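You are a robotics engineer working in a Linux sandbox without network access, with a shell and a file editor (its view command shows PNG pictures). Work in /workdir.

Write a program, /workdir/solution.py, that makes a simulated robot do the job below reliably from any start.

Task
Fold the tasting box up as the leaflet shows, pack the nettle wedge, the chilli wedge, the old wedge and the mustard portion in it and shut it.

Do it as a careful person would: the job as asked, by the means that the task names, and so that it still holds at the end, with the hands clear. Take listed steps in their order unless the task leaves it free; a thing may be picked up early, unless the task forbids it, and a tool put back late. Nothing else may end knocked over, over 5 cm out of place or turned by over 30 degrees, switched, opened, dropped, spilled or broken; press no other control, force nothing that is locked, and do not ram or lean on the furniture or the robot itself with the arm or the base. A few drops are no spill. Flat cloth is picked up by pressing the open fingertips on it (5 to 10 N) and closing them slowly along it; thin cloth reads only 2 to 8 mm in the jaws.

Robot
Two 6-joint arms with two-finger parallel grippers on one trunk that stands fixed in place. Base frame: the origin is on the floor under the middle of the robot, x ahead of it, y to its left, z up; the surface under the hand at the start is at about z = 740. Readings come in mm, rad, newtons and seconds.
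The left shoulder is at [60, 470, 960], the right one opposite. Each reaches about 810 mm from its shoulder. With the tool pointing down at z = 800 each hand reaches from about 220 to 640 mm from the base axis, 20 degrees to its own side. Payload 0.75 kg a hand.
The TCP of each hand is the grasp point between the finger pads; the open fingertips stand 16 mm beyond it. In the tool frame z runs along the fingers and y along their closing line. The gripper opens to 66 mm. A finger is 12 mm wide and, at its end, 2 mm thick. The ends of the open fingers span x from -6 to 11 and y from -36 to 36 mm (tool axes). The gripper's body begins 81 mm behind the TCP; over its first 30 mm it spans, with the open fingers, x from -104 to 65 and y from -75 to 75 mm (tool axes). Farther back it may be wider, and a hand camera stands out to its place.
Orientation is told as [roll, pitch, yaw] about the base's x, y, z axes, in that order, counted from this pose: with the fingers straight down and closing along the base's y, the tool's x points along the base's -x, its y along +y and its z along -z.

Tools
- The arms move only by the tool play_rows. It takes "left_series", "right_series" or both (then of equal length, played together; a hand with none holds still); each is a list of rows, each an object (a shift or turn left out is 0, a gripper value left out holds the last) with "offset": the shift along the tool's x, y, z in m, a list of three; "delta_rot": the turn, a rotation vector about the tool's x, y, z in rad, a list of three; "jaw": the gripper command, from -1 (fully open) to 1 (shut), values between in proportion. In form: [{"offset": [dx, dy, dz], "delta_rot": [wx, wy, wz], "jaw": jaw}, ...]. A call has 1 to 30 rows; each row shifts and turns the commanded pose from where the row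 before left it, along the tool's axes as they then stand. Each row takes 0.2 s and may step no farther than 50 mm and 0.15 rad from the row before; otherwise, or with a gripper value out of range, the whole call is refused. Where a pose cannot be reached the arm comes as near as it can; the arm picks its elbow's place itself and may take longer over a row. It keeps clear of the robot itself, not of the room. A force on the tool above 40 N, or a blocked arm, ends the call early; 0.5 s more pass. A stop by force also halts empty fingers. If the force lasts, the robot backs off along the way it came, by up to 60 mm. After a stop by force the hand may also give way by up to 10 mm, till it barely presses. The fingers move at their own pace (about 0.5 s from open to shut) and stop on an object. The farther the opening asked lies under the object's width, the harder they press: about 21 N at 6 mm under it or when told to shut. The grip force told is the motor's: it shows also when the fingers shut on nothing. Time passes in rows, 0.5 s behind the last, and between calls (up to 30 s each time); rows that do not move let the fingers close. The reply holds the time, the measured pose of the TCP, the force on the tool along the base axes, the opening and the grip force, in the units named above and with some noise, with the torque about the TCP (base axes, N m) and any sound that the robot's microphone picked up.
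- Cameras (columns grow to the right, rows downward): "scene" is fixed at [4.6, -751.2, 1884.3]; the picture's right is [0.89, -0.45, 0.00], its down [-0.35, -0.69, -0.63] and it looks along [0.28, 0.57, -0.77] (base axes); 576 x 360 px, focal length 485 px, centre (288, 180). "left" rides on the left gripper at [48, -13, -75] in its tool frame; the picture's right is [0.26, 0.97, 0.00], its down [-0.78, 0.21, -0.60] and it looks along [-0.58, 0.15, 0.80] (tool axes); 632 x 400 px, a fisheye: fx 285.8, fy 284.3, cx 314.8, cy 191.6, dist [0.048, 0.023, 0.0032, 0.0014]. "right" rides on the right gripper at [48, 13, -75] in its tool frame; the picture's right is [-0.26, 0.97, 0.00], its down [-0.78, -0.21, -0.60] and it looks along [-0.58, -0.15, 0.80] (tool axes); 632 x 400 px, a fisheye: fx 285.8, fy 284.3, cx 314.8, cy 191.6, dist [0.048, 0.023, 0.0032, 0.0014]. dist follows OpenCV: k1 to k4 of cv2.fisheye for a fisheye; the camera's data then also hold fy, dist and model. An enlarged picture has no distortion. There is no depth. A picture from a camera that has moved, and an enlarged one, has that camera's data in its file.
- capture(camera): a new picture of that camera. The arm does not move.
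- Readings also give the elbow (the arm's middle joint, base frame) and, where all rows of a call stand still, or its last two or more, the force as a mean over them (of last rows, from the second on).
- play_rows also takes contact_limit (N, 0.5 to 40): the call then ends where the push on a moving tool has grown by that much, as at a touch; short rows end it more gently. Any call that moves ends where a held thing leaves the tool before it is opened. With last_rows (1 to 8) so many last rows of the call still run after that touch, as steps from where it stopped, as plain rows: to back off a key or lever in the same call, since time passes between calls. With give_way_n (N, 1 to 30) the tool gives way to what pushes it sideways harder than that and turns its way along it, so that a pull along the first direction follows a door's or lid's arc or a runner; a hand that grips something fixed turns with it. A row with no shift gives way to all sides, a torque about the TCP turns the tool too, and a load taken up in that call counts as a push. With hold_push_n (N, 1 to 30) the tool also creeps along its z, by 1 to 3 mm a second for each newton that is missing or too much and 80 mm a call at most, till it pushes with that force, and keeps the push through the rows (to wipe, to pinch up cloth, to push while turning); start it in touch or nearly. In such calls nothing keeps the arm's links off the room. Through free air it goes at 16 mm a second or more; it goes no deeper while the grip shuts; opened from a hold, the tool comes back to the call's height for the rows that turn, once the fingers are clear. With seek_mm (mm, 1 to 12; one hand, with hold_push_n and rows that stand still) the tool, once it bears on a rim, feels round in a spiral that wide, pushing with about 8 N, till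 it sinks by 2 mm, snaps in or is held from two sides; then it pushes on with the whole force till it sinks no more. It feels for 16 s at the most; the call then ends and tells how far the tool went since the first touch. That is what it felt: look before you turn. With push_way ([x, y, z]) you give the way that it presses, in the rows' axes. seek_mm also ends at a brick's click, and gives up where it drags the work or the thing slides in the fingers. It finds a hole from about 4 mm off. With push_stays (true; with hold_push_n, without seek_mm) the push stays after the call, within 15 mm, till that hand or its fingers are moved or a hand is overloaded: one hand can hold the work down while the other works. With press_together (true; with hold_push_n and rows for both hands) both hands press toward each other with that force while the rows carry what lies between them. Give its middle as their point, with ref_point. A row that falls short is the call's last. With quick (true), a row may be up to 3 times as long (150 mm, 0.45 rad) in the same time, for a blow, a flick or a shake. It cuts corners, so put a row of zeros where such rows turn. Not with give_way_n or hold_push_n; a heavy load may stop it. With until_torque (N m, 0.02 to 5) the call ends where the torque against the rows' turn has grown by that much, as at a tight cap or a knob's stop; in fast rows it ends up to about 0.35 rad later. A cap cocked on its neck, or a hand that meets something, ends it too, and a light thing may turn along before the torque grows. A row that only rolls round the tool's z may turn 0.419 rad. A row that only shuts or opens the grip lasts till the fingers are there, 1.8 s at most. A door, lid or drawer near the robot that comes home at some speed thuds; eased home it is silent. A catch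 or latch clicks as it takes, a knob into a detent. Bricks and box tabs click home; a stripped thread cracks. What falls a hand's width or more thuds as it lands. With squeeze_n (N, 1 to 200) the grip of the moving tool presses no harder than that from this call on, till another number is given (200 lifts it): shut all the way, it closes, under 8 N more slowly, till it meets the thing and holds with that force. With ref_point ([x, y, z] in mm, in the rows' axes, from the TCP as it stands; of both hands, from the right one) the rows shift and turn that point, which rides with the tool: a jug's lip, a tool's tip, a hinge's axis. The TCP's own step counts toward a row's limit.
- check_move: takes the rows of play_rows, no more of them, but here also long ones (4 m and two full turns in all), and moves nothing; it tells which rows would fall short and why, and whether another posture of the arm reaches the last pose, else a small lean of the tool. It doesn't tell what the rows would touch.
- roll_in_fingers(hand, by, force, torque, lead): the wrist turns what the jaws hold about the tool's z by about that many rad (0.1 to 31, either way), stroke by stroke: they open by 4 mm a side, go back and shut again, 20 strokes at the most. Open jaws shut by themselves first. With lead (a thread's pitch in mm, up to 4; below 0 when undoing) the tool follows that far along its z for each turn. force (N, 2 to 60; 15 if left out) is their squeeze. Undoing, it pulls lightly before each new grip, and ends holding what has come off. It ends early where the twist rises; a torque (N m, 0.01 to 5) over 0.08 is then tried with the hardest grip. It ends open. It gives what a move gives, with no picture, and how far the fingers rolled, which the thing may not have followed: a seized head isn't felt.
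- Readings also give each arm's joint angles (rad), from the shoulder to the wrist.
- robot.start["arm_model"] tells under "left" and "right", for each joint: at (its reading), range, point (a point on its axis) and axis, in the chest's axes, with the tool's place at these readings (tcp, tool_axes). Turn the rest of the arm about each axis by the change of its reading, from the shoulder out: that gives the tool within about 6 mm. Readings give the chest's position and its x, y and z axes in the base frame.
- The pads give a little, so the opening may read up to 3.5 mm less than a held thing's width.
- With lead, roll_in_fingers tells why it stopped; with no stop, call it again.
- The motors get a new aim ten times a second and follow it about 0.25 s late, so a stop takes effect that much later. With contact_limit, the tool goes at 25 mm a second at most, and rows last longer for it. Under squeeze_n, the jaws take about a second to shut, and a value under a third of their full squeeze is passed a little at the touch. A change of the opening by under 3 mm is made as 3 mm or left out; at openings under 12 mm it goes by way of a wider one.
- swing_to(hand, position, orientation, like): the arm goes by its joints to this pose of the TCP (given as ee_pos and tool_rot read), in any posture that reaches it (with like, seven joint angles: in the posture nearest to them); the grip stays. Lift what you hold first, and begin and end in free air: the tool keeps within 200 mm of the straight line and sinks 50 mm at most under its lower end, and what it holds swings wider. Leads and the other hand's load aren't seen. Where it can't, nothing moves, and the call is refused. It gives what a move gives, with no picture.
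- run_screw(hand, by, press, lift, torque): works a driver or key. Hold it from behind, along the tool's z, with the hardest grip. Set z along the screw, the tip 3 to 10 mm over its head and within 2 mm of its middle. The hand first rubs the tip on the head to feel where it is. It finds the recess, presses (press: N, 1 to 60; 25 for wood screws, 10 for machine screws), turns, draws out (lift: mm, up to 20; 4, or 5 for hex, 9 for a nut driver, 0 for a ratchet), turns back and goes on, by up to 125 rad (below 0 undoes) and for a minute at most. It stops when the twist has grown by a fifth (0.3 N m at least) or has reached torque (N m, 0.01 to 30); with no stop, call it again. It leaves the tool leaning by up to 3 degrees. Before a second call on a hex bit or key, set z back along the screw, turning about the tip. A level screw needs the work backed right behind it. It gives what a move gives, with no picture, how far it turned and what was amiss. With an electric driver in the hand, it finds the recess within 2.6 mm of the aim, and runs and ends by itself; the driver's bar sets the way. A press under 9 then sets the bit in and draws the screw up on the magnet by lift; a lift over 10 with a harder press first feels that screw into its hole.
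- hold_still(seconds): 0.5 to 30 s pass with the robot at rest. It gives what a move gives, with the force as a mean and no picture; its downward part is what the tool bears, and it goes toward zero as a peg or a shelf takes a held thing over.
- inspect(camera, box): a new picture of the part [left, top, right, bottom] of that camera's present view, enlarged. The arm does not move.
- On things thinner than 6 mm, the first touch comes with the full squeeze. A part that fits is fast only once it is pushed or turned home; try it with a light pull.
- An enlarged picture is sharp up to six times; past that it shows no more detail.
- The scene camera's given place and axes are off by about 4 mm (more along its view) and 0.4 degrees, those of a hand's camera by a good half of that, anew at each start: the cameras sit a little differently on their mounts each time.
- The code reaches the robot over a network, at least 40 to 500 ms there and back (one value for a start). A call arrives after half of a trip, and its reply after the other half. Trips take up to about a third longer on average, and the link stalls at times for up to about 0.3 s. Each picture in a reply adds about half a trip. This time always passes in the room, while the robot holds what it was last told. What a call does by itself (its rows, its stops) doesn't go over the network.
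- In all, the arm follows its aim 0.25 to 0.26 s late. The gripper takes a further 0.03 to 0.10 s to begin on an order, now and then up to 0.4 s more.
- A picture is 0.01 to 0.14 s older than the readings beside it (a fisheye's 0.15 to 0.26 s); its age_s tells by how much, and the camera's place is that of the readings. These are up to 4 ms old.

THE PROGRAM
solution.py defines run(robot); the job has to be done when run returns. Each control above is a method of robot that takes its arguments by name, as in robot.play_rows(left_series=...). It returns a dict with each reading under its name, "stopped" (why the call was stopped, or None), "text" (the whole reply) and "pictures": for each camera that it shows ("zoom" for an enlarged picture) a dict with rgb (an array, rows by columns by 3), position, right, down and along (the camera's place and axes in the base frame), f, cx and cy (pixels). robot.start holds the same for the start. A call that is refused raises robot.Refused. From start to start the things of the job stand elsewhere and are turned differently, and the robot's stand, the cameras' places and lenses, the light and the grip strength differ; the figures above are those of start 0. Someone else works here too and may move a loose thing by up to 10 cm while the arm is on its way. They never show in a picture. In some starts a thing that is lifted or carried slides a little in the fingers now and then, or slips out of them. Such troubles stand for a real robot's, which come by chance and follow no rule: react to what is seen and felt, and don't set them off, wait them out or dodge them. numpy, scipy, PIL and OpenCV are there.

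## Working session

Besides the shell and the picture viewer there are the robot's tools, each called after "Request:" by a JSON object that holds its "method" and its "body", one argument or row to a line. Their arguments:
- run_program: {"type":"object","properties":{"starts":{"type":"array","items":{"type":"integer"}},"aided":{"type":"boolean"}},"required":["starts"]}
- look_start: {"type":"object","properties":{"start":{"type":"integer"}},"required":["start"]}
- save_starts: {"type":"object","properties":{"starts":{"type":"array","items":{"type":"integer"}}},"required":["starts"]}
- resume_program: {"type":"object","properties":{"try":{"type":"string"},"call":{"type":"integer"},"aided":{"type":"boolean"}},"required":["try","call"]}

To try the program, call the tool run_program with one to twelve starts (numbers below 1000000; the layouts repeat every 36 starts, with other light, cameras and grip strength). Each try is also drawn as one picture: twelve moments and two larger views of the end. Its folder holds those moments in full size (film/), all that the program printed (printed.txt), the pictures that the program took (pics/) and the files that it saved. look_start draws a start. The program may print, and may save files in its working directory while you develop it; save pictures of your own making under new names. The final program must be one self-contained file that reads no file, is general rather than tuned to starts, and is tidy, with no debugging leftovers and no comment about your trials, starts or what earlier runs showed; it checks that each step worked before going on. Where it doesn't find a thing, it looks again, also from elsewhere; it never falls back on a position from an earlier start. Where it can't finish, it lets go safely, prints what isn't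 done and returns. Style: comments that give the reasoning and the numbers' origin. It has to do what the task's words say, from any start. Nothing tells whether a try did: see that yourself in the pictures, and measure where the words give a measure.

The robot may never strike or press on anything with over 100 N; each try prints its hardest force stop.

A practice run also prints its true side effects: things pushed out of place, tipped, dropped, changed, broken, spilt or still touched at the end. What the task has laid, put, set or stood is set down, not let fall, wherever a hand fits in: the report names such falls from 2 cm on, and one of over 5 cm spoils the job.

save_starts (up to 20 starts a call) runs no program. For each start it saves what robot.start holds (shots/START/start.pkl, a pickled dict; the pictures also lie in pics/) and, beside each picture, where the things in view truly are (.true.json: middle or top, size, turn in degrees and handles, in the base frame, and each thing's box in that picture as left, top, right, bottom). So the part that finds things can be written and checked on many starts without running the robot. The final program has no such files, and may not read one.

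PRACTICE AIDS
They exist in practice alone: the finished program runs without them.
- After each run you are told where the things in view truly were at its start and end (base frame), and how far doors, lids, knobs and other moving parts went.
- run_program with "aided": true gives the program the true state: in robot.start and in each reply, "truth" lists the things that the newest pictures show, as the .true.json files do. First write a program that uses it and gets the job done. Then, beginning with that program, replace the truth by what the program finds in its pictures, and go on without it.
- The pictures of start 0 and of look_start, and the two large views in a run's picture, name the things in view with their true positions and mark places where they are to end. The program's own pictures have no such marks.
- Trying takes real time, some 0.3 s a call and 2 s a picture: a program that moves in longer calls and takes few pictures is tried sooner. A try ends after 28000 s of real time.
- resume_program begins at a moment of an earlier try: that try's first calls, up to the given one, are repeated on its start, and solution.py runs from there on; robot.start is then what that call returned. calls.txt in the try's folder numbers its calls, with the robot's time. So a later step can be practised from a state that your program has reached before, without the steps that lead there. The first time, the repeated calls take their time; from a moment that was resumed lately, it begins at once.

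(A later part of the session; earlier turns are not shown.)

```bash
cd /workdir; cat dev/src/70_job.py dev/src/80_run.py
```

```text
# ---------------------------------------------------------------------------------------------
# The job
# ---------------------------------------------------------------------------------------------

# The places of the box at which both hands reach all that a part of the work needs.
TRAY_PLACE, PACK_PLACE, LID_PLACE, SHUT_PLACE = vec(400, 60, 0), vec(350, 210, 0), vec(400, 150, 0), vec(385, 0, 0)
LOCKED = {"top": 88, "inner": 92, "near front ear": 90, "far front ear": 90}


class Job:
    """The steps of the job. A crease springs back to 0.66 * (angle - 15) degrees, so each free
    panel is bent to about 155 degrees to stay square, and every step ends with a look at it."""

    def __init__(self, rig):
        self.rig = rig
        self.box = self.packer = self.place = None

    def attempt(self, act, *arguments):
        """Do something to the box, and take the hands off it whether that works or not."""
        try:
            act(*arguments)
            self.box.release()
        except Trouble as why:
            log('   STOPPED', why)
            self.box.holder = None
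            self.rig.back_off()

    def until(self, done, act, tries, failure, guesses=({},), **ranges):
        """Act and look until a test passes. `ranges` are those of the creases that the act moves."""
        for count in range(tries):
            if done():
                return
            if act != self.slide:
                self.keep_within(16)
            self.attempt(act, count)
            self.box.see(guesses, **ranges)
        if not done():
            raise Trouble(failure)

    def slide(self, _):
        self.box.slide(self.place)

    def keep_within(self, margin):
        """Slide the box back if it, or a point 200 mm out on it, is so far from its place."""
        self.until(lambda: np.abs((self.box.shape.place - self.place) * (1, 1, 200)).max() < margin,
                   self.slide, 6, "the box would not slide into place")

    def bring(self, place, middle, margin):
        self.place, self.box.middle = place, middle
        self.keep_within(margin)

    def for_arm(self, hand, place):
        """A place, shifted by the error of the foot of the arm whose reach it tests."""
        return place + np.r_[self.rig.arms[hand].error[6:8], 0]

    def swept(self, goal, angles):
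        """The outlines that the box covers on its way to a place."""
        steps = [outlines(Shape(place, angles)) for place in np.linspace(self.box.shape.place, goal, 5)[1:]]
        return [np.vstack(panel) for panel in zip(*steps)]

    def prepare(self):
        self.box = Folder(self.rig, self.rig.calibrate())
        self.packer = Packer(self.box)
        goal = self.for_arm("left", TRAY_PLACE)
        # The left hand lies low beyond the blank's end when it lifts the front wall.
        hand = apply(flat(*goal), [(u, v, 0) for u in (-30, 30) for v in (200, 262)])
        tray = apply(flat(*self.for_arm("left", PACK_PLACE)), PANELS["floor"].corners)
        self.packer.clear(self.swept(goal, {}) + [hand, tray])
        self.box.shape = self.rig.find(self.box.shape)
        self.bring(goal, 0, 5)

    def stand_up(self, name, hand, lift, push, top, least, **others):
        """Fold a side, wing or flap. `lift` and `push` are where to hold, and where along the crease to work."""
        box, pushed = self.box, []

        def fold(count):
            # The pushing pad is sure to catch an edge that stands at 11 degrees, and mostly one at 8.
            least_start = 20 if count - 1 in pushed else 11 if count < 3 else 8
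            if box.angle(name) < least_start:
                box.hold(hand, lift[0], jaw=56, press=26)
                # The joints' friction falsifies the forces by some newtons, so each try takes others.
                box.start_fold(name, lift[1], *((24, 9), (22, 12), (24, 4))[count % 3])
            else:
                pushed.append(count)
                box.hold(hand, push[0], press=24)
                box.push_over(name, push[1], top + 4 * (box.angle(name) > 45))

        self.until(lambda: box.angle(name) > least, fold, 14, f"the {name} would not stay up",
                   **{name: (-3, 110)}, **others)

    def sides(self):
        for where in ("far", "near"):
            self.stand_up(where + " side", "right", ((0, -15), 70), ((0, 22), 43), 152, 82,
                          **{f"{where} {end} ear": (-60, 20) for end in ("front", "back")})

    def ears(self):
        box, sides = self.box, {"far side": (70, 100), "near side": (70, 100)}
        # The back ears are bent farther and for longer: nothing pushes them square afterwards.
        for end, hand, spot, jaw, top, dwell in (("back", "left", (0, 50), 60, 163, 6),
                                                 ("front", "right", (0, -35), 50, 160, 1)):
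            ears = [f"{where} {end} ear" for where in ("far", "near")]

            def fold(_):
                box.hold(hand, spot, jaw=jaw, tilt=22, press=22)
                for ear in ears:
                    if box.angle(ear) < 70:
                        box.fold_ear(ear, top, dwell)
                for side in sides if end == "front" else ():
                    box.nudge(side)

            self.until(lambda: min(map(box.angle, ears)) > 70, fold, 3, f"the {end} ears would not stay in",
                       **sides, **dict.fromkeys(ears, (-40, 120)))

    def front(self):
        box, rig = self.box, self.rig

        def lift(_):
            box.hold("right", (0, -35), jaw=50, tilt=22)
            box.lift_edge("front", 109.5)

        def roll():
            clicks = rig.clicks
            box.hold("right", (0, -35), jaw=50, tilt=22)
            if box.roll_front():
                box.press_top()
            if rig.clicks > clicks:
                box.shape.angles.update(LOCKED, front=89.5)
                box.fixed = list(LOCKED)

        for _ in range(4):
            self.until(lambda: box.angle("front") > 6, lift, 10, "the front wall would not lift", front=(-3, 45))
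            checkpoint(self, f'edge{_}')
            self.attempt(roll)
            if box.fixed:
                box.see(front=(40, 95))
            else:
                box.see([{"front": 6, "top": 0, "inner": 0}, {"front": 50, "top": 40, "inner": 10},
                         {"front": 50, "top": 55, "inner": 50}], front=(-3, 70), top=(0, 70), inner=(0, 70))
            # A wall that is not locked springs back to 50 degrees; a locked one may read 10 too low.
            if box.fixed and box.angle("front") > 70:
                box.shape.angles["front"] = 89.5
                return
            box.fixed = []
        raise Trouble("the inner wall's tabs would not click home")

    def pack(self):
        goal = self.for_arm("left", PACK_PLACE)
        self.packer.clear(self.swept(goal, self.box.shape.angles))
        self.bring(goal, -110, 8)
        for name in PORTIONS:
            self.packer.pack(name)

    def wings(self):
        self.bring(self.for_arm("right", LID_PLACE), -225, 8)
        for where in ("far", "near"):
            self.stand_up(where + " wing", "left", ((0, -195), -280), ((0, -232), -255), 157, 85)
        # The flap is left short of square, so that it will spring against the front wall.
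        self.stand_up("flap", "left", ((0, -195), 0), ((0, -240), 0), 125, 55)

    def shut(self):
        box = self.box

        def turned():
            return box.angle("back") + box.angle("lid")

        def lift(_):
            box.pinch_front()
            box.tuck_ear(1)
            box.tuck_ear(-1)
            box.raise_lid()

        def close(count):
            if turned() < 166:
                box.push_lid()
                if not box.tuck_flap():
                    return
            box.press_lid(min(8 + 4 * count, 16))

        self.bring(SHUT_PLACE, -50, 10)
        checkpoint(self, 'back')
        self.until(lambda: turned() > 14, lift, 3, "the lid would not lift", back=(0, 60), lid=(-6, 40))
        checkpoint(self, 'raised')
        self.until(lambda: turned() > 174, close, 4, "the lid would not stay shut",
                   [{"back": 88, "lid": 92, "flap": 88}, {"back": 82, "lid": 58, "flap": 45},
                    {"back": 50, "lid": 52, "flap": 45}, {"back": 25, "lid": 0}],
                   back=(15, 90), lid=(-6, 96), flap=(0, 100))


def run(robot):
    rig = Rig(robot)
    job = Job(rig)
    steps = [("make room for the blank", job.prepare), ("fold the sides up", job.sides),
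             ("fold the ears in", job.ears), ("lock the front wall", job.front),
             ("pack the portions", job.pack), ("fold the wings and the flap in", job.wings),
             ("shut the lid", job.shut)]
    try:
        while steps:
            steps[0][1]()
            checkpoint(job, steps[0][1].__name__)
            del steps[0]
        print("The box is folded, packed and shut.")
    except Exception as why:
        log(traceback.format_exc()[-600:])
        print(f"Not done: {', '.join(name for name, _ in steps)} ({why}).")
    for retreat in [rig.back_off] * bool(steps) + [rig.rest]:
        try:
            retreat()
        except (Trouble, robot.Refused) as why:
            print(f"The hands could not be taken right out of the way ({why}).")
```

```bash
cd /workdir; cat dev/src/60_fold.py
```

```text
# ---------------------------------------------------------------------------------------------
# Folding
# ---------------------------------------------------------------------------------------------

def astride(F, lean, tilt, toward, mount):
    """The tool's axes with the jaws closing across the crease F.

    The hand leans in over the crease by `lean`, and along it by `tilt` toward the direction
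    `toward`; its bulky camera mount sticks out that way if `mount` is 1, and the other way if -1.
    """
    s = np.sign(F[:3, 1] @ toward)
    x = vec(0, -s * mount, 0)
    return (F[:3, :3] @ about_y(-rad(lean)) @ turn(vec(-s * rad(tilt), 0, 0))
            @ np.stack([x, np.cross(-UP, x), -UP], 1))


def fingertip(R, jaw=0, toward=UP):
    """The lowest corner, in the tool frame, of the pad of the finger that lies `toward`."""
    return vec(3 - 7 * np.clip(R[2, 0] * 20, -1, 1), np.sign(R[:, 1] @ toward) * jaw / 2, 16)


def finger_at(F, point, R, jaw=0, which=1):
    """The pose that puts the outer (1) or inner (-1) finger at a point of the crease frame F."""
    return tip_at(apply(F, point), R, fingertip(R, jaw, which * F[:3, 0]))


class Folder:
    """Folds the box with both hands, and keeps track of its shape."""

    def __init__(self, rig, shape):
        self.rig, self.shape = rig, shape
        self.fixed = []             # creases that are locked, and hidden inside the front wall
        self.middle = 0.0           # the place along v that the work is at
        self.holder = None

    def angle(self, name):
        return self.shape.angles.get(name, 0.0)

    def crease(self, name, at):
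        """The frame of a crease whose parent panel lies flat, at a place along it."""
        C = PANELS[name].crease.copy()
        C[int(abs(C[1, 1]) > 0.5), 3] = at
        return self.shape.frame @ C

    def own_side(self, hand):
        return V * self.rig.arms[hand].side

    def finger(self, hand, F, which=1):
        """Where a finger is, in the frame F."""
        arm = self.rig.arms[hand]
        T = inverse(F) @ arm.tool()
        return apply(T, fingertip(T[:3, :3], arm.width, U * which))

    # Looking

    def watch_pose(self, hand):
        """High over the work, the camera looking across it between the open fingers."""
        side = self.rig.arms[hand].side
        point = apply(self.shape.frame, (-20, self.middle + 135 * side, 230))
        return tip_at(point, hand_axes((0, 15 * side), -90 * side))

    def withdraw(self):
        self.rig.play({hand: self.rig.joint_track(hand, [self.watch_pose(hand)], 66) for hand in HANDS})

    def see(self, guesses=({},), **ranges):
        """Measure the box anew. `ranges` are those of the creases that may have moved far; where
        several of one chain may have, their search starts from the best of some `guesses`."""
        moved = list({child: None for name in ranges for child in with_children(name)})
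        for _ in range(3):
            self.withdraw()
            views = self.rig.look(*HANDS)
            shapes = [Shape(self.shape.place, {**self.shape.angles, **guess}) for guess in guesses]
            if len(shapes) > 1:
                shapes.sort(key=lambda shape: -sum(evidence(view, shape, moved) for view in views))
            shape = fit_shape(views, shapes[0], ranges, self.fixed)
            dev_seen(self, views, shape, ranges)
            if shape.support > 120:
                self.shape = shape
                return
            self.rig.rest()
            self.shape = self.rig.find(self.shape, 30)
        raise Trouble("the box cannot be made out")

    # Holding and pushing

    def hold(self, hand, at, jaw=40, tilt=30, press=24):
        """Press a flat panel onto the table. The pads only grip up to a tilt of about 35 degrees."""
        F = self.shape.frame @ crease((*at, 0), U)
        R = astride(F, 0, tilt, self.own_side(hand), 1)
        self.rig.travel(hand, finger_at(F, UP * 100, R), jaw=jaw)
        self.rig.go(hand, finger_at(F, UP * 14, R), step=20)
        self.rig.settle(hand)
        self.rig.go(hand, finger_at(F, UP * 4.3, R), *[(finger_at(F, UP * CARD, R), jaw, -press * UP)] * 2, step=5)
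        self.holder = (hand, press)

    def pinch_front(self):
        """Hold the tray by its locked front wall."""
        T = self.shape.frame @ tip_at((0, 93, 36), TOOL_DOWN)
        self.rig.travel("left", raised(T, 90), jaw=40)
        self.rig.go("left", T, step=20)
        self.rig.go("left", *[(T, 0, NONE)] * 4, (T, 0, -6 * UP))
        self.holder = ("left", 6)

    def release(self):
        if self.holder:
            arm = self.rig.arms[self.holder[0]]
            T, self.holder = arm.tool(arm.aim), None
            self.rig.go(arm.name, *[(T, max(arm.jaw or 0, 40), NONE)] * 3, raised(T, 100))

    def work(self, *goals, step=5, **options):
        """Move the free hand, while the holder pushes back against it so that the box stays put."""
        holder, press = self.holder
        track = self.rig.track(OTHER[holder], goals, step)
        aim = self.rig.arms[holder].aim
        return self.rig.play({OTHER[holder]: track,
                              holder: [(aim, None, -press * UP - 0.7 * push * (1, 1, 0)) for _, _, push in track]},
                             **options)

    def start_fold(self, name, at, press, inward):
        """Give a panel that lies flat its first bend.

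        One finger presses on the card just inside the crease, the other is squeezed against the
        panel's cut edge, and the hand leans over, so that friction takes the edge up with it.
        A harder squeeze would make the inner finger slide, so the arm adds an `inward` push.
        """
        hand = OTHER[self.holder[0]]
        rig, arm, F, length = self.rig, self.rig.arms[hand], self.crease(name, at), PANELS[name].length
        out, wide = F[:3, 0], length + 10.5
        # The jaws are never told to shut, so that they do not snap if the edge slips off the pad.
        tight = length - 12
        toward = self.own_side(hand) if abs(out[0]) > 0.5 else U
        feel, push = -4 * UP - 5 * out, -press * UP - inward * out

        def outer(x, z, lean=-4):
            return finger_at(F, (x, 0, z), astride(F, lean, 0, toward, 1), wide, 1)

        def inner(lean):
            return finger_at(F, (edge - wide, 0, CARD), astride(F, lean, 0, toward, 1), wide, -1)

        above = outer(length - 15, 80, 0)
        rig.travel(hand, above, jaw=wide)
        rig.go(hand, outer(length + 5, 25), outer(length + 5, 6), step=20)
        rig.settle(hand, 0.8)
        # The crease resists most just before it yields, at 15 degrees, and the pad only holds against
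        # that if it reaches under the edge. A short bend first leaves the edge half a millimetre up.
        for top in (8, 30) if self.angle(name) < 6 else (30,):
            # The edge is only 2.8 mm high, so the outer finger feels for it along the table.
            self.work((outer(length + 5, 1), wide, NONE), (outer(length + 4, 0), wide, -4 * UP),
                      *[(outer(length, 0), wide, feel)] * 3)
            edge = self.finger(hand, F)[0]
            dev_note(self, hand, F, f'edge {dev_true(rig, name)}')
            self.work((outer(edge, 0, -3), wide, feel), *[(inner(-2), wide, feel - 4 * UP)] * 2)
            self.work(*[(inner(-2), tight, feel - 4 * UP)] * 6, squeeze_n=5)
            self.work((inner(-0.5), tight, -12 * UP - 4 * out), (inner(0), tight, push))
            leans = [lean for lean in np.linspace(0, top, top // 3 + 1) if arm.solve(inner(lean + 1), arm.aim) is not None]
            self.work(*[(inner(lean), tight, push) for lean in [0] + leans], step=8, squeeze_n=12)
            dev_note(self, hand, F, f'top {leans[-1]:.0f} {dev_true(rig, name)}')
            self.work(*[(inner(leans[-1] * share), tight, push) for share in (0.7, 0.4)], step=8)
            T, opened = arm.tool(), min(arm.width + 8, 66)
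            self.work(*[(T, opened, -16 * UP)] * 3, (T, opened, NONE), (raised(T, top), opened, NONE),
                      step=15, squeeze_n=200)
        rig.go(hand, above)

    def push_over(self, name, at, top, dwell=10):
        """Push a side or wing over to `top` degrees with the pad of the outer finger, and hold it
        there: the crease creeps for about ten seconds."""
        hand = OTHER[self.holder[0]]
        rig, F, length, start = self.rig, self.crease(name, at), PANELS[name].length, self.angle(name)
        # The hand has to lean away from the holder: along the crease if it can, else back from it.
        along = abs(F[:3, 1] @ V) > 0.5
        R, jaw = (astride(F, -6, 42, self.own_side(hand), -1), 66) if along else (astride(F, -38, 0, U, 1), 0)
        radius = length - 11

        def pad(x, z):
            return finger_at(F, (x, 0, z), R, jaw)

        def arc(angle, r=radius, force=0):
            c, s = np.cos(rad(angle)), np.sin(rad(angle))
            return pad(r * c + CARD / 2 * s, CARD / 2 * (1 - c) + r * s), jaw, force * (F[:3, :3] @ vec(-s, 0, c))

        behind = max(length * np.cos(rad(start)) + 8, 12)
        low = pad(behind, np.interp(start, (10, 20, 70), (2, 4, 30)))
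        rig.travel(hand, backed(low, 120), jaw=jaw)
        rig.go(hand, low, step=20)
        rig.settle(hand)
        # While the panel is low the finger rises with its edge, which would otherwise jam on the pad.
        way = [(8, radius - 2, 0), (20, radius - 6, 0), (40, radius - 6, 0), (60, radius - 4, 0),
               (80, radius, 1), (100, radius, 2), (120, radius, 3)]
        rig.go(hand, *[arc(*step) for step in way if start - 15 < step[0] < top - 5], arc(top, force=4), step=5)
        dev_note(self, hand, F, 'top')
        force, since = 4.0, None
        for _ in range(40):
            x, _, z = self.finger(hand, F)
            angle = deg(np.arctan2(z - CARD / 2, x)) + 2
            if since is None and angle > top - 1.5:
                since, force = rig.time, force * 0.75
            if since is not None and rig.time - since > dwell:
                break
            force = np.clip(force + np.clip(0.4 * (top - angle), -3, 2), 0, 20)
            rig.go(hand, arc(top, force=force))
        dev_note(self, hand, F, f'held {angle:.0f} f{force:.0f}')
        rig.go(hand, *[arc(angle) for angle in (120, 100, 80, 65) if angle < top], backed(pad(25, 40), 90), step=10)

    def fold_ear(self, name, top, dwell):
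        """Swing an ear of a standing side nearly back against it; it springs back to about square.

        The pad pushes low down: higher up it would tip the side in and jam the ear on the floor.
        """
        hand = OTHER[self.holder[0]]
        rig, frame, start = self.rig, self.shape.frame, self.angle(name) - 8
        s, t = np.sign(PANELS[name].crease[:2, 3])
        jaw, radius = 50, 47

        def arc(angle, clear=0, up=0):
            c, n = np.cos(rad(angle)), np.sin(rad(angle))
            normal = vec(s * c, t * n, 0)
            lean = np.interp(angle, (0, 90, 160), (7, 0, -17))
            R = turn(rad([0, lean * s, 0])) @ hand_axes((0, 36 * t), -90 * t)
            # The pad meets the ear with a corner: it is 14 mm wide and 2 mm thick.
            off = 7 * abs(R[:, 0] @ normal) + 2 * max(-c, 0) + CARD / 2 + clear
            point = vec(s * (92.5 - radius * n), t * (93.2 + radius * c), 13 + angle / 20 + up)
            return frame @ tip_at(point + off * normal, R, TIP + (0, np.sign(R[0, 1] * s) * jaw / 2, 0))

        rig.travel(hand, arc(start, 17, 65), jaw=jaw)
        rig.go(hand, arc(start, 15), step=20)
        rig.go(hand, *[arc(angle) for angle in np.linspace(start, top, 14)], step=8)
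        dev_note(self, hand, frame, 'round')
        rig.note(rig.robot.hold_still(seconds=dwell))
        dev_note(self, hand, frame, 'held')
        rig.go(hand, *[arc(angle) for angle in (140, 120, 100, 80, 65)], arc(65, 0, 70), step=20)

    def nudge(self, name):
        """Stand a side upright again; friction in its crease leaves it some 8 degrees of play."""
        hand = OTHER[self.holder[0]]
        rig, s, t = self.rig, np.sign(PANELS[name].crease[0, 3]), self.rig.arms[hand].side
        R = hand_axes((5 * s, 30 * t), -90 * t)

        def at(clear, z):
            return self.shape.frame @ tip_at((s * (93 + clear), 45 * t, z), R, TIP + (0, np.sign(R[0, 1] * s) * 33, 0))

        rig.travel(hand, at(22, 90), jaw=66)
        rig.go(hand, at(22, 38), step=20)
        rig.go(hand, at(-3, 38), at(-3, 38), step=6)
        dev_note(self, hand, self.shape.frame, 'nudge')
        rig.go(hand, at(15, 38), at(15, 90), step=20)

    def lift_edge(self, name, length, top=42, push=10):
        """Raise a long panel by the friction of a pad on its edge; its long lever makes that light."""
        hand = OTHER[self.holder[0]]
        rig, F = self.rig, self.crease(name, 0)

        def at(angle, clear=0, force=0, down=0, up=0):
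            c, s = np.cos(rad(angle)), np.sin(rad(angle))
            R = turn(F[:3, 1] * rad(np.interp(angle, (0, 22, 42), (8, -16, -22)))) @ self.shape.frame[:3, :3] @ TOOL_DOWN
            point = ((length + clear) * c + CARD / 2 * s, 0, CARD / 2 * (1 - c) + (length + clear) * s + up)
            return finger_at(F, point, R, 34), 34, -force * (F[:3, 0] * c + UP * s) - down * UP

        rig.travel(hand, at(0, 12, up=100)[0], jaw=34)
        rig.go(hand, at(0, 10, up=10), step=20)
        rig.settle(hand, 0.8)
        self.work(at(0, 9, up=1), at(0, 7, 0, 3), at(0, 0, 2, 3), *[at(0, 0, push, 3)] * 2)
        dev_note(self, hand, F, 'edge')
        self.work(*[at(angle, 0, push) for angle in np.linspace(0, top, 9)[1:]], step=10)
        dev_note(self, hand, F, 'top')
        self.work(at(top - 10, 0, push / 2), at(top - 20, 12), at(top - 20, 14, up=60), step=12)

    def roll_front(self):
        """Stand the front wall up, roll the inner wall over the ears and press its tabs home.

        The inner finger leads the inner wall all the way; the outer one ends behind the front wall.
        True if the two walls have come together.
        """
        rig, frame, hand = self.rig, self.shape.frame, "left"
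        F, clicks = self.crease("front", 0), self.rig.clicks

        def at(v, z, lean, wide, down=0):
            R = hand_axes((0, lean))
            return frame @ tip_at((0, v, z), R, TIP - (0, wide / 2, 0)), wide, -down * UP

        def behind(front, top, inner, along, *rest):
            move = folded({"front": front, "top": top, "inner": inner})["inner"]
            return at(*apply(move, (0, 156.4 + along, -1))[1:], *rest)

        if self.angle("front") < 25:
            rig.travel(hand, at(240, 90, 40, 0)[0], jaw=0)
            rig.go(hand, at(222, 8, 40, 0), step=20)
            rig.go(hand, at(200, 5, 40, 0), *[behind(front, 8, 7, along, 38, wide) for front, along, wide in (
                (10, 45, 0), (25, 43, 12), (40, 43, 30), (55, 43, 45), (72, 43, 60), (90, 43, 62))], step=6)
            dev_note(self, hand, F, 'up')
            way = [behind(91, 20, 12, 45, 38, 62), behind(91, 40, 12, 45, 36, 65), behind(91, 60, 12, 45, 30, 65),
                   behind(91, 80, 12, 45, 18, 62)]
        else:
            # Card that has sprung back is curled already, so it is the outer finger that stands it up.
            rig.travel(hand, at(175, 140, 38, 65)[0], jaw=65)
            rig.go(hand, at(175, 76, 38, 65), step=20)
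            way = [(*at(v, z, lean, wide)[:2], -5 * frame[:3, 1])
                   for v, z, lean, wide in ((49, 76, 38, 65), (49, 52, 22, 58))]
        # The wall top folds first, to its limit of 98 degrees, and only then the inner wall.
        rig.go(hand, *way, behind(91, 96, 14, 45, 10, 56), step=5)
        dev_note(self, hand, F, 'over')
        # The tabs meet the floor at 55 degrees, and jam there under any push from above. So the
        # inner finger slides off the wall's end before that, and goes down beside it. The jaws are
        # kept weak meanwhile: squeezed end on, the walls would unfold at their top.
        for inner, along, lean, wide, down in ((25, 45, 4, 51, 3), (35, 46, 0, 45, 3), (42, 49, 0, 42, 3)):
            rig.go(hand, behind(91, 98, inner, along, lean, wide, down), step=5, squeeze_n=7)
            dev_note(self, hand, F, f'in {inner}')
        # Pinching the two walls together swings the tabs along the floor to their slots. The tips
        # have to stay 7 to 12 mm high for that: lower down, the wall's end sticks to the pad
        # instead of sliding under the tip; higher up, they lack the leverage.
        down = 0.0
        for wide in (42, 38, 34, 30, 26, 22, 18, 14, 10):
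            for _ in range(7):
                rig.go(hand, at(100 - wide, 9.5, 0, wide, down), step=6, squeeze_n=7 if wide > 28 else 200)
                dev_note(self, hand, F, f'w{wide} d{down:.1f}')
                high = self.finger(hand, F)[2] - 9.5
                if abs(high) < 2.3:
                    break
                down += np.clip(0.5 * high, -2, 2.5)
            down = np.clip(down, -1, 1)
        height = self.finger(hand, F)[2]
        # That takes up to 21 N, more than a weak grip has; an outward pull adds half its force.
        for pull in (0, 6, 12, 17):
            T = at(99 - rig.arms[hand].width, height, 0, rig.arms[hand].width)[0]
            self.work(*[(T, 0, pull * (frame[:3, 1] + 0.3 * UP))] * 3)
            dev_note(self, hand, F, f'pull {pull}')
            if rig.arms[hand].width < 11:
                break
        self.work(*[(at(88, height, 0, 10)[0], 0, NONE)] * 3)
        dev_note(self, hand, F, 'pinch')
        T, together = rig.arms[hand].tool(), rig.arms[hand].width < 12
        for force in (10, 15, 20, 25, 30):
            if rig.clicks > clicks + 1 or not together:
                break
            rig.go(hand, (T, 0, -force * UP))
        dev_note(self, hand, F, f'home {force}')
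        T, wide = rig.arms[hand].tool(), 25 if together else 66
        rig.go(hand, (T, 0, NONE), *[(T, wide, NONE)] * 3, raised(T, 90))
        return together

    def press_top(self):
        """Press on the top of the front wall, which drives the tabs fully into their slots."""
        rig, R = self.rig, self.shape.frame[:3, :3] @ hand_axes(roll=-90)
        T = tip_at(apply(self.shape.frame, (0, 91, 56)), R)
        rig.travel("left", raised(T, 50), jaw=20)
        rig.go("left", raised(T, 10), step=15)
        rig.settle("left")
        for force in (0, 8, 16, 24):
            rig.go("left", *[(T, 20, -force * UP)] * 2, step=5)
            dev_note(self, "left", self.crease("front", 0), f'top {force}')
        rig.go("left", T, raised(T, 60))

    def tuck_ear(self, s):
        """Push a back ear just past square. One that stands out by 10 degrees jams the back wall."""
        R = self.shape.frame[:3, :3] @ hand_axes((0, -25))
        outside, inside = (tip_at(apply(self.shape.frame, (45 * s, v, 30)), R) for v in (-118, -89))
        self.rig.travel("right", raised(outside, 70), jaw=0)
        self.rig.go("right", outside, step=20)
        self.rig.go("right", inside, inside, step=8)
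        dev_note(self, "right", self.shape.frame, 'tuck')
        self.rig.go("right", outside, raised(outside, 70), step=20)

    def on_lid(self, back, lid):
        return self.shape.frame @ folded({"back": back, "lid": lid})["lid"]

    def raise_lid(self):
        """Carry the lid upright by its flap, and hold it there for the back wall's crease to creep."""
        rig, flap, start = self.rig, self.angle("flap"), self.angle("back")
        point = apply(folded({"flap": flap})["flap"], (0, -332.7 - 18, CARD / 2))

        def at(back, pull=0):
            # The hand lags behind the lid's turn by as much as the flap's crease takes without a set.
            move = self.on_lid(back, min(0.5 * back, 6))
            R = hand_axes((0, flap - 90 - 0.35 * back)) @ about_y(rad(-14))
            return move @ tip_at(point, R), None, -pull * move[:3, 1]

        T = at(start)[0]
        top = max(back for back in range(50, 89, 2) if rig.arms["right"].solve(at(back + 2)[0]) is not None)
        rig.travel("right", backed(T, 70), jaw=40)
        rig.go("right", T, step=15)
        rig.go("right", *[(T, 0, NONE)] * 5, squeeze_n=12)
        # A light pull keeps the lid in line with the back wall, whose crease is the stiffer one.
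        for back in np.linspace(start, top, 7)[1:]:
            rig.go("right", at(back, 2), step=15)
            dev_note(self, "right", self.crease("back", 0), 'lifted')
        rig.note(rig.robot.hold_still(seconds=8))
        rig.go("right", *[at(back) for back in np.linspace(top, top / 2, 5)[1:]], step=15)
        dev_note(self, "right", self.crease("back", 0), 'back')
        T = rig.arms["right"].tool()
        rig.go("right", *[(T, 40, NONE)] * 3, backed(T, 60), squeeze_n=200)
        dev_note(self, "right", self.crease("back", 0), 'let go')

    def behind_lid(self, back, lid, along=58, jaw=66, clear=0, force=0):
        """The right hand's upper fingertip on the lid's outer face, so far from its crease.

        The hand leans back so far that, at 58 mm, the other open finger just touches the back wall.
        """
        move, axes = self.on_lid(back, lid), self.shape.frame[:3, :3]
        lean = deg(np.arccos(np.clip((1 - 58 * np.cos(rad(back + lid))) / 66, 0.53, 1)))
        T = tip_at(apply(move, (0, -149.5 - along, -clear - 1.5 * (jaw == 0))),
                   axes @ hand_axes((0, -lean)), TIP + V * jaw / 2)
        return T, jaw, force * move[:3, 2] + axes[:, 1] * (force > 2)

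    def push_lid(self):
        """Push the lid over until its wings are inside, against the left hand as a stop.

        The back wall has to stand before the lid tips, or the wings would land behind the ears.
        """
        rig, at, back = self.rig, self.behind_lid, self.angle("back")
        stop = self.shape.frame @ tip_at((0, 99, 46), hand_axes((0, 50)))
        rig.travel("left", backed(stop, 80), jaw=0)
        rig.go("left", backed(stop, 12), stop, step=12)
        if self.angle("lid") < 25:
            first, jaw = at(back, 0, 150, 0, clear=25)[0], 0
            way = [at(*step, 0, force=1) for step in (
                (back + 5, 3, 150), (max(50, back + 8), 6, 140), (65, 10, 115), (78, 12, 90), (90, 15, 58))]
            way += [at(90, 15, 58, wide, force=2) for wide in range(11, 67, 11)] + [at(90, 25, force=2)]
        else:
            # A lid that has been down before tips too readily, so the lower finger pushes the wall.
            first, jaw = pose((0, -85, -12)) @ at(90, 35)[0], 66
            way = [pose((0, -35, -10)) @ at(90, 35)[0]]
        rig.travel("right", pose((0, -60, 120)) @ first, pose((0, -60, 0)) @ first, jaw=jaw)
        rig.go("right", first, step=20)
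        rig.go("right", *way, *[at(90, angle, force=2) for angle in (35, 45, 55, 64)], step=8)
        dev_lid(self, 'lid 64')
        rig.go("left", backed(stop, 80), step=20)

    def feel_lid(self):
        """The lid's angle, by the right hand's upper finger. The lower one, on the back wall,
        tells how far the box has slid."""
        F = self.shape.frame @ crease((0, -96.5, 0), V)
        (v, _, z), slid = self.finger("right", F, 1), max(self.finger("right", F, -1)[0] + 2, 0)
        self.shape = Shape(self.shape.on_table((0, slid, 0)), self.shape.angles)
        return deg(np.arctan2(v - slid - CARD / 2, z - 53 - CARD / 2)) + 1.5

    def tuck_flap(self):
        """Bend the flap in with the left hand, then bring the lid down with the right one. True if
        the lid has got so far that the flap is in the box; the right hand then still holds it.

        The flap's edge passes the front wall's top with the lid at 75 degrees. It only clears it
        from 97 degrees on; at 110 it has 10 mm to spare.
        """
        rig, start, lid = self.rig, self.angle("flap"), self.feel_lid()

        def on_flap(lid, flap, clear=1.5, force=0):
            move = self.shape.frame @ folded({"back": 90, "lid": lid, "flap": flap})["flap"]
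            R = self.shape.frame[:3, :3] @ hand_axes((0, 50))
            return tip_at(apply(move, (0, -332.7 - 26, -clear)), R), 0, force * move[:3, 2]

        above = on_flap(lid, start, clear=25)[0]
        rig.go("left", pose(self.shape.frame[:3, 1] * 65) @ above, above, step=20)
        rig.settle("left")
        # Short of square, a push on the flap would rather shut the lid. So the lid waits meanwhile,
        # held up by the pad's friction.
        for flap in np.linspace(start, 110, 7):
            rig.go("left", on_flap(lid, flap, force=np.interp(flap, (start, 95), (0, 2.5))), step=6)
            dev_lid(self, f'bend {flap:.0f}')
        # The flap moves 3 mm for each degree of the lid, so the left finger goes by the angle felt.
        force, expected = 3.0, lid
        for _ in range(18):
            lid = self.feel_lid()
            dev_lid(self, f'felt {lid:.0f} f{force:.0f}')
            if lid > 78.5:
                break
            force, expected = np.clip(force + 0.8 * (expected - lid), 3, 15), lid + 3
            rig.go_both([on_flap(min(lid + 3.5, 81), 112, force=3.5)],
                        [self.behind_lid(90, lid + 4.5, force=force)], step=5)
        else:
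            # The lid goes up again first, so that the flap does not spring out under its push.
            rig.go("right", self.behind_lid(90, 45), backed(self.behind_lid(90, 45)[0], 70), step=8)
        T = rig.arms["left"].tool()
        rig.go("left", backed(T, 15), backed(T, 80), step=10)
        dev_lid(self, 'left off')
        return lid > 78.5

    def press_lid(self, most):
        """Press the lid level with the walls, with `most` N at the most, and hold it while its creases
        creep. It is the flap, springing against the front wall, that then keeps it shut."""
        rig, arm = self.rig, self.rig.arms["right"]
        if arm.tip()[2] > TABLE + 120:
            rig.travel("right", backed(self.behind_lid(90, 70)[0], 70), jaw=66)
            rig.go("right", self.behind_lid(90, 70), step=15)
        # The back wall leans back by 2 degrees afterwards, so the lid goes that far past level. The
        # flap then meets the floor; it bears 19 N before it buckles, and gets a third of this force.
        for force in range(6, most + 1, 2):
            rig.go("right", self.behind_lid(90, 91, force=force), step=5)
            dev_lid(self, f'down {force}')
            lid = self.feel_lid()
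            if lid > 91.5:
                break
        # A flap that has landed on the front wall stops the lid at 87 degrees, and must not take a set.
        if lid > 89:
            rig.note(rig.robot.hold_still(seconds=10))
        dev_lid(self, f'held {lid:.1f}')
        T = arm.tool()
        rig.go("right", T, backed(T, 8), backed(T, 70), step=10)
        dev_lid(self, 'off')

    def slide(self, goal):
        """Slide the box over the table. The right hand presses on the lid while that is flat; the
        left one presses on the front wall while that is flat, and pinches it once it is locked."""
        rig, place, pinch = self.rig, self.shape.place, bool(self.fixed)
        hands = [hand for hand, can in zip(HANDS, (pinch or self.angle("front") < 25, self.angle("back") < 10)) if can]
        press = {"left": 0 if pinch else 8, "right": 5 if pinch else 8}
        grip = {"left": 0 if pinch else 40, "right": 40}
        spots = {}

        def at(hand, place, up=0):
            return tip_at(apply(flat(*place), spots[hand] + UP * up), about_z(place[2]) @ TOOL_DOWN)

        # Where the blank lies far out, the hands press on its nearer parts, clear of the leaflet.
        for hand in hands[:]:
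            for u in (20, -20, -60, -115):
                spots[hand] = (u, -250, CARD) if hand == "right" else (0, 93, 40) if pinch else (u, 130, CARD)
                ends = [at(hand, end, up) for end in (place, goal) for up in (-10, 80)]
                if all(T[0, 3] < 490 and rig.arms[hand].solve(T) is not None for T in ends):
                    break
            else:
                hands.remove(hand)
        if not hands:
            raise Trouble("neither hand reaches the box")

        def both(goals, step):
            rig.play({hand: rig.track(hand, goals(hand), step) for hand in hands})

        rig.play({hand: rig.joint_track(hand, [at(hand, place, 80)], 40) for hand in hands})
        both(lambda hand: [at(hand, place, 12)], 20)
        both(lambda hand: [at(hand, place, 1)] + [(at(hand, place), grip[hand], -press[hand] * UP)] * 3, 5)
        shifts = {hand: (at(hand, goal) - at(hand, place))[:3, 3] for hand in hands}
        count = int(max(map(np.linalg.norm, shifts.values())) / 8) + 1
        # Card slides on this table with a friction of 0.47, half of that under the pads.
        both(lambda hand: [(at(hand, on_the_way), grip[hand], press[hand] * (0.47 * unit(shifts[hand]) - UP))
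                           for on_the_way in np.linspace(place, goal, count + 1)[1:]]
             + [(at(hand, goal), grip[hand], -press[hand] * UP)] * 2, 20)
        both(lambda hand: [(at(hand, goal), 40, NONE)] * 3 + [at(hand, goal, 80)], 20)
        self.shape = Shape(goal, self.shape.angles)
```

```bash
cd /workdir; cat runs/114_start95/log.txt | cut -c1-250 | head -40; sed -n 100,160p runs/114_start95/calls.txt | cut -c1-220
```

```text
cal 20 [42. 11. 28. 27. 14. 17. 25. 20. 27. 19. 20. 16. 17. 25. 18. 16. 22. 16. 13. 17.] [array([-0.7, -0.3,  0.1,  3. ,  1. , -0.5,  3.3, -1.8, -1.4,  0.2,  0.2, -0.2, -1.3,  1.1,  0.3,  0.3,  0.2,  0.1]), array([ 0.5, -0.4,  0.4, -2.1, -1.5,  0.7, 
cal 20 [42. 10. 28. 26. 15. 16. 24. 19. 27. 19. 20. 17. 17. 26. 17. 16. 20. 16. 14. 17.] [array([-0.6, -0.3,  0.1,  3. ,  1. , -0.5,  3.3, -1.9, -1.4,  0.2,  0.2, -0.2, -1.3,  1.1,  0.3,  0.3,  0.2,  0.1]), array([ 0.5, -0.3,  0.4, -2.1, -1.5,  0.7, 
   look nettle wedge [530.  302.5] [(0.64, 'net', [530.0, 302.0, 211.0])]
   look chilli wedge [496. 516.] [(0.73, 'chi', [494.0, 516.0, 5.0])]
   look old wedge [ 539. -406.] [(0.6, 'old', [541.0, -404.0, 199.0])]
   look mustard portion [ 633.5 -251.5] [(0.84, 'mus', [635.0, -252.0, 0.0])]
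SEE 109 [379.9  57.1   6.5] n385  box [380.0, 56.0, 742.0] 7 t0 
SEE 118 [387.8  57.3   4.2] n386  box [388.0, 57.0, 742.0] 4 t0 
SEE 127 [391.5  58.    3.2] n385  box [391.0, 57.0, 742.0] 3 t0 
SEE 136 [393.5  57.9   2.4] n387  box [394.0, 57.0, 742.0] 2 t0 
SEE 145 [396.3  58.1   1.8] n389  box [396.0, 57.0, 742.0] 2 t0 
SEE 154 [398.   58.    1.4] n389  box [398.0, 57.0, 742.0] 1 t0 
File "solution.py", line 2015, in bring
    self.keep_within(margin)
    ~~~~~~~~~~~~~~~~^^^^^^^^
  File "solution.py", line 2010, in keep_within
    self.until(lambda: np.abs((self.box.shape.place - self.place) * (1, 1, 200)).max() < margin,
    ~~~~~~~~~~^^^^^^^^^^^^^^^^^^^^^^^^^^^^^^^^^^^^^^^^^^^^^^^^^^^^^^^^^^^^^^^^^^^^^^^^^^^^^^^^^^
               self.slide, 6, "the box would not slide into place")
               ^^^^^^^^^^^^^^^^^^^^^^^^^^^^^^^^^^^^^^^^^^^^^^^^^^^^
  File "solution.py", line 2003, in until
    raise Trouble(failure)
<run_path>.Trouble: the box would not slide into place

Not done: make room for the blank, fold the sides up, fold the ears in, lock the front wall, pack the portions, fold the wings and the flap in, shut the lid (the box would not slide into place).
END None 160 box [398.0, 57.0, 742.0] 1 t0 
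100 157.1 s inspect
101 160.0 s play_rows
102 161.5 s play_rows
103 163.5 s play_rows
104 166.4 s play_rows
105 168.7 s play_rows
106 172.6 s play_rows
107 173.8 s hold_still
108 173.9 s capture
109 174.2 s capture
110 178.6 s play_rows
111 180.1 s play_rows
112 182.2 s play_rows
113 184.2 s play_rows
114 186.6 s play_rows
115 190.5 s play_rows
116 191.7 s hold_still
117 191.9 s capture
118 192.2 s capture
119 196.4 s play_rows
120 197.8 s play_rows
121 199.9 s play_rows
122 201.8 s play_rows
123 204.1 s play_rows
124 208.0 s play_rows
125 209.1 s hold_still
126 209.3 s capture
127 209.6 s capture
128 213.8 s play_rows
129 215.4 s play_rows
130 217.5 s play_rows
131 219.2 s play_rows
132 221.5 s play_rows
133 225.4 s play_rows
134 226.5 s hold_still
135 226.7 s capture
136 227.0 s capture
137 231.2 s play_rows
138 232.7 s play_rows
139 234.7 s play_rows
140 236.2 s play_rows
141 238.5 s play_rows
142 242.4 s play_rows
143 243.5 s hold_still
144 243.7 s capture
145 244.0 s capture
146 248.2 s play_rows
147 249.8 s play_rows
148 251.9 s play_rows
149 253.3 s play_rows
150 255.6 s play_rows
151 259.5 s play_rows
152 260.7 s hold_still
153 260.8 s capture
154 261.1 s capture
155 262.9 s play_rows
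156 264.2 s play_rows
157 265.7 s play_rows
158 266.9 s play_rows
159 270.7 s play_rows
160 270.9 s capture
```

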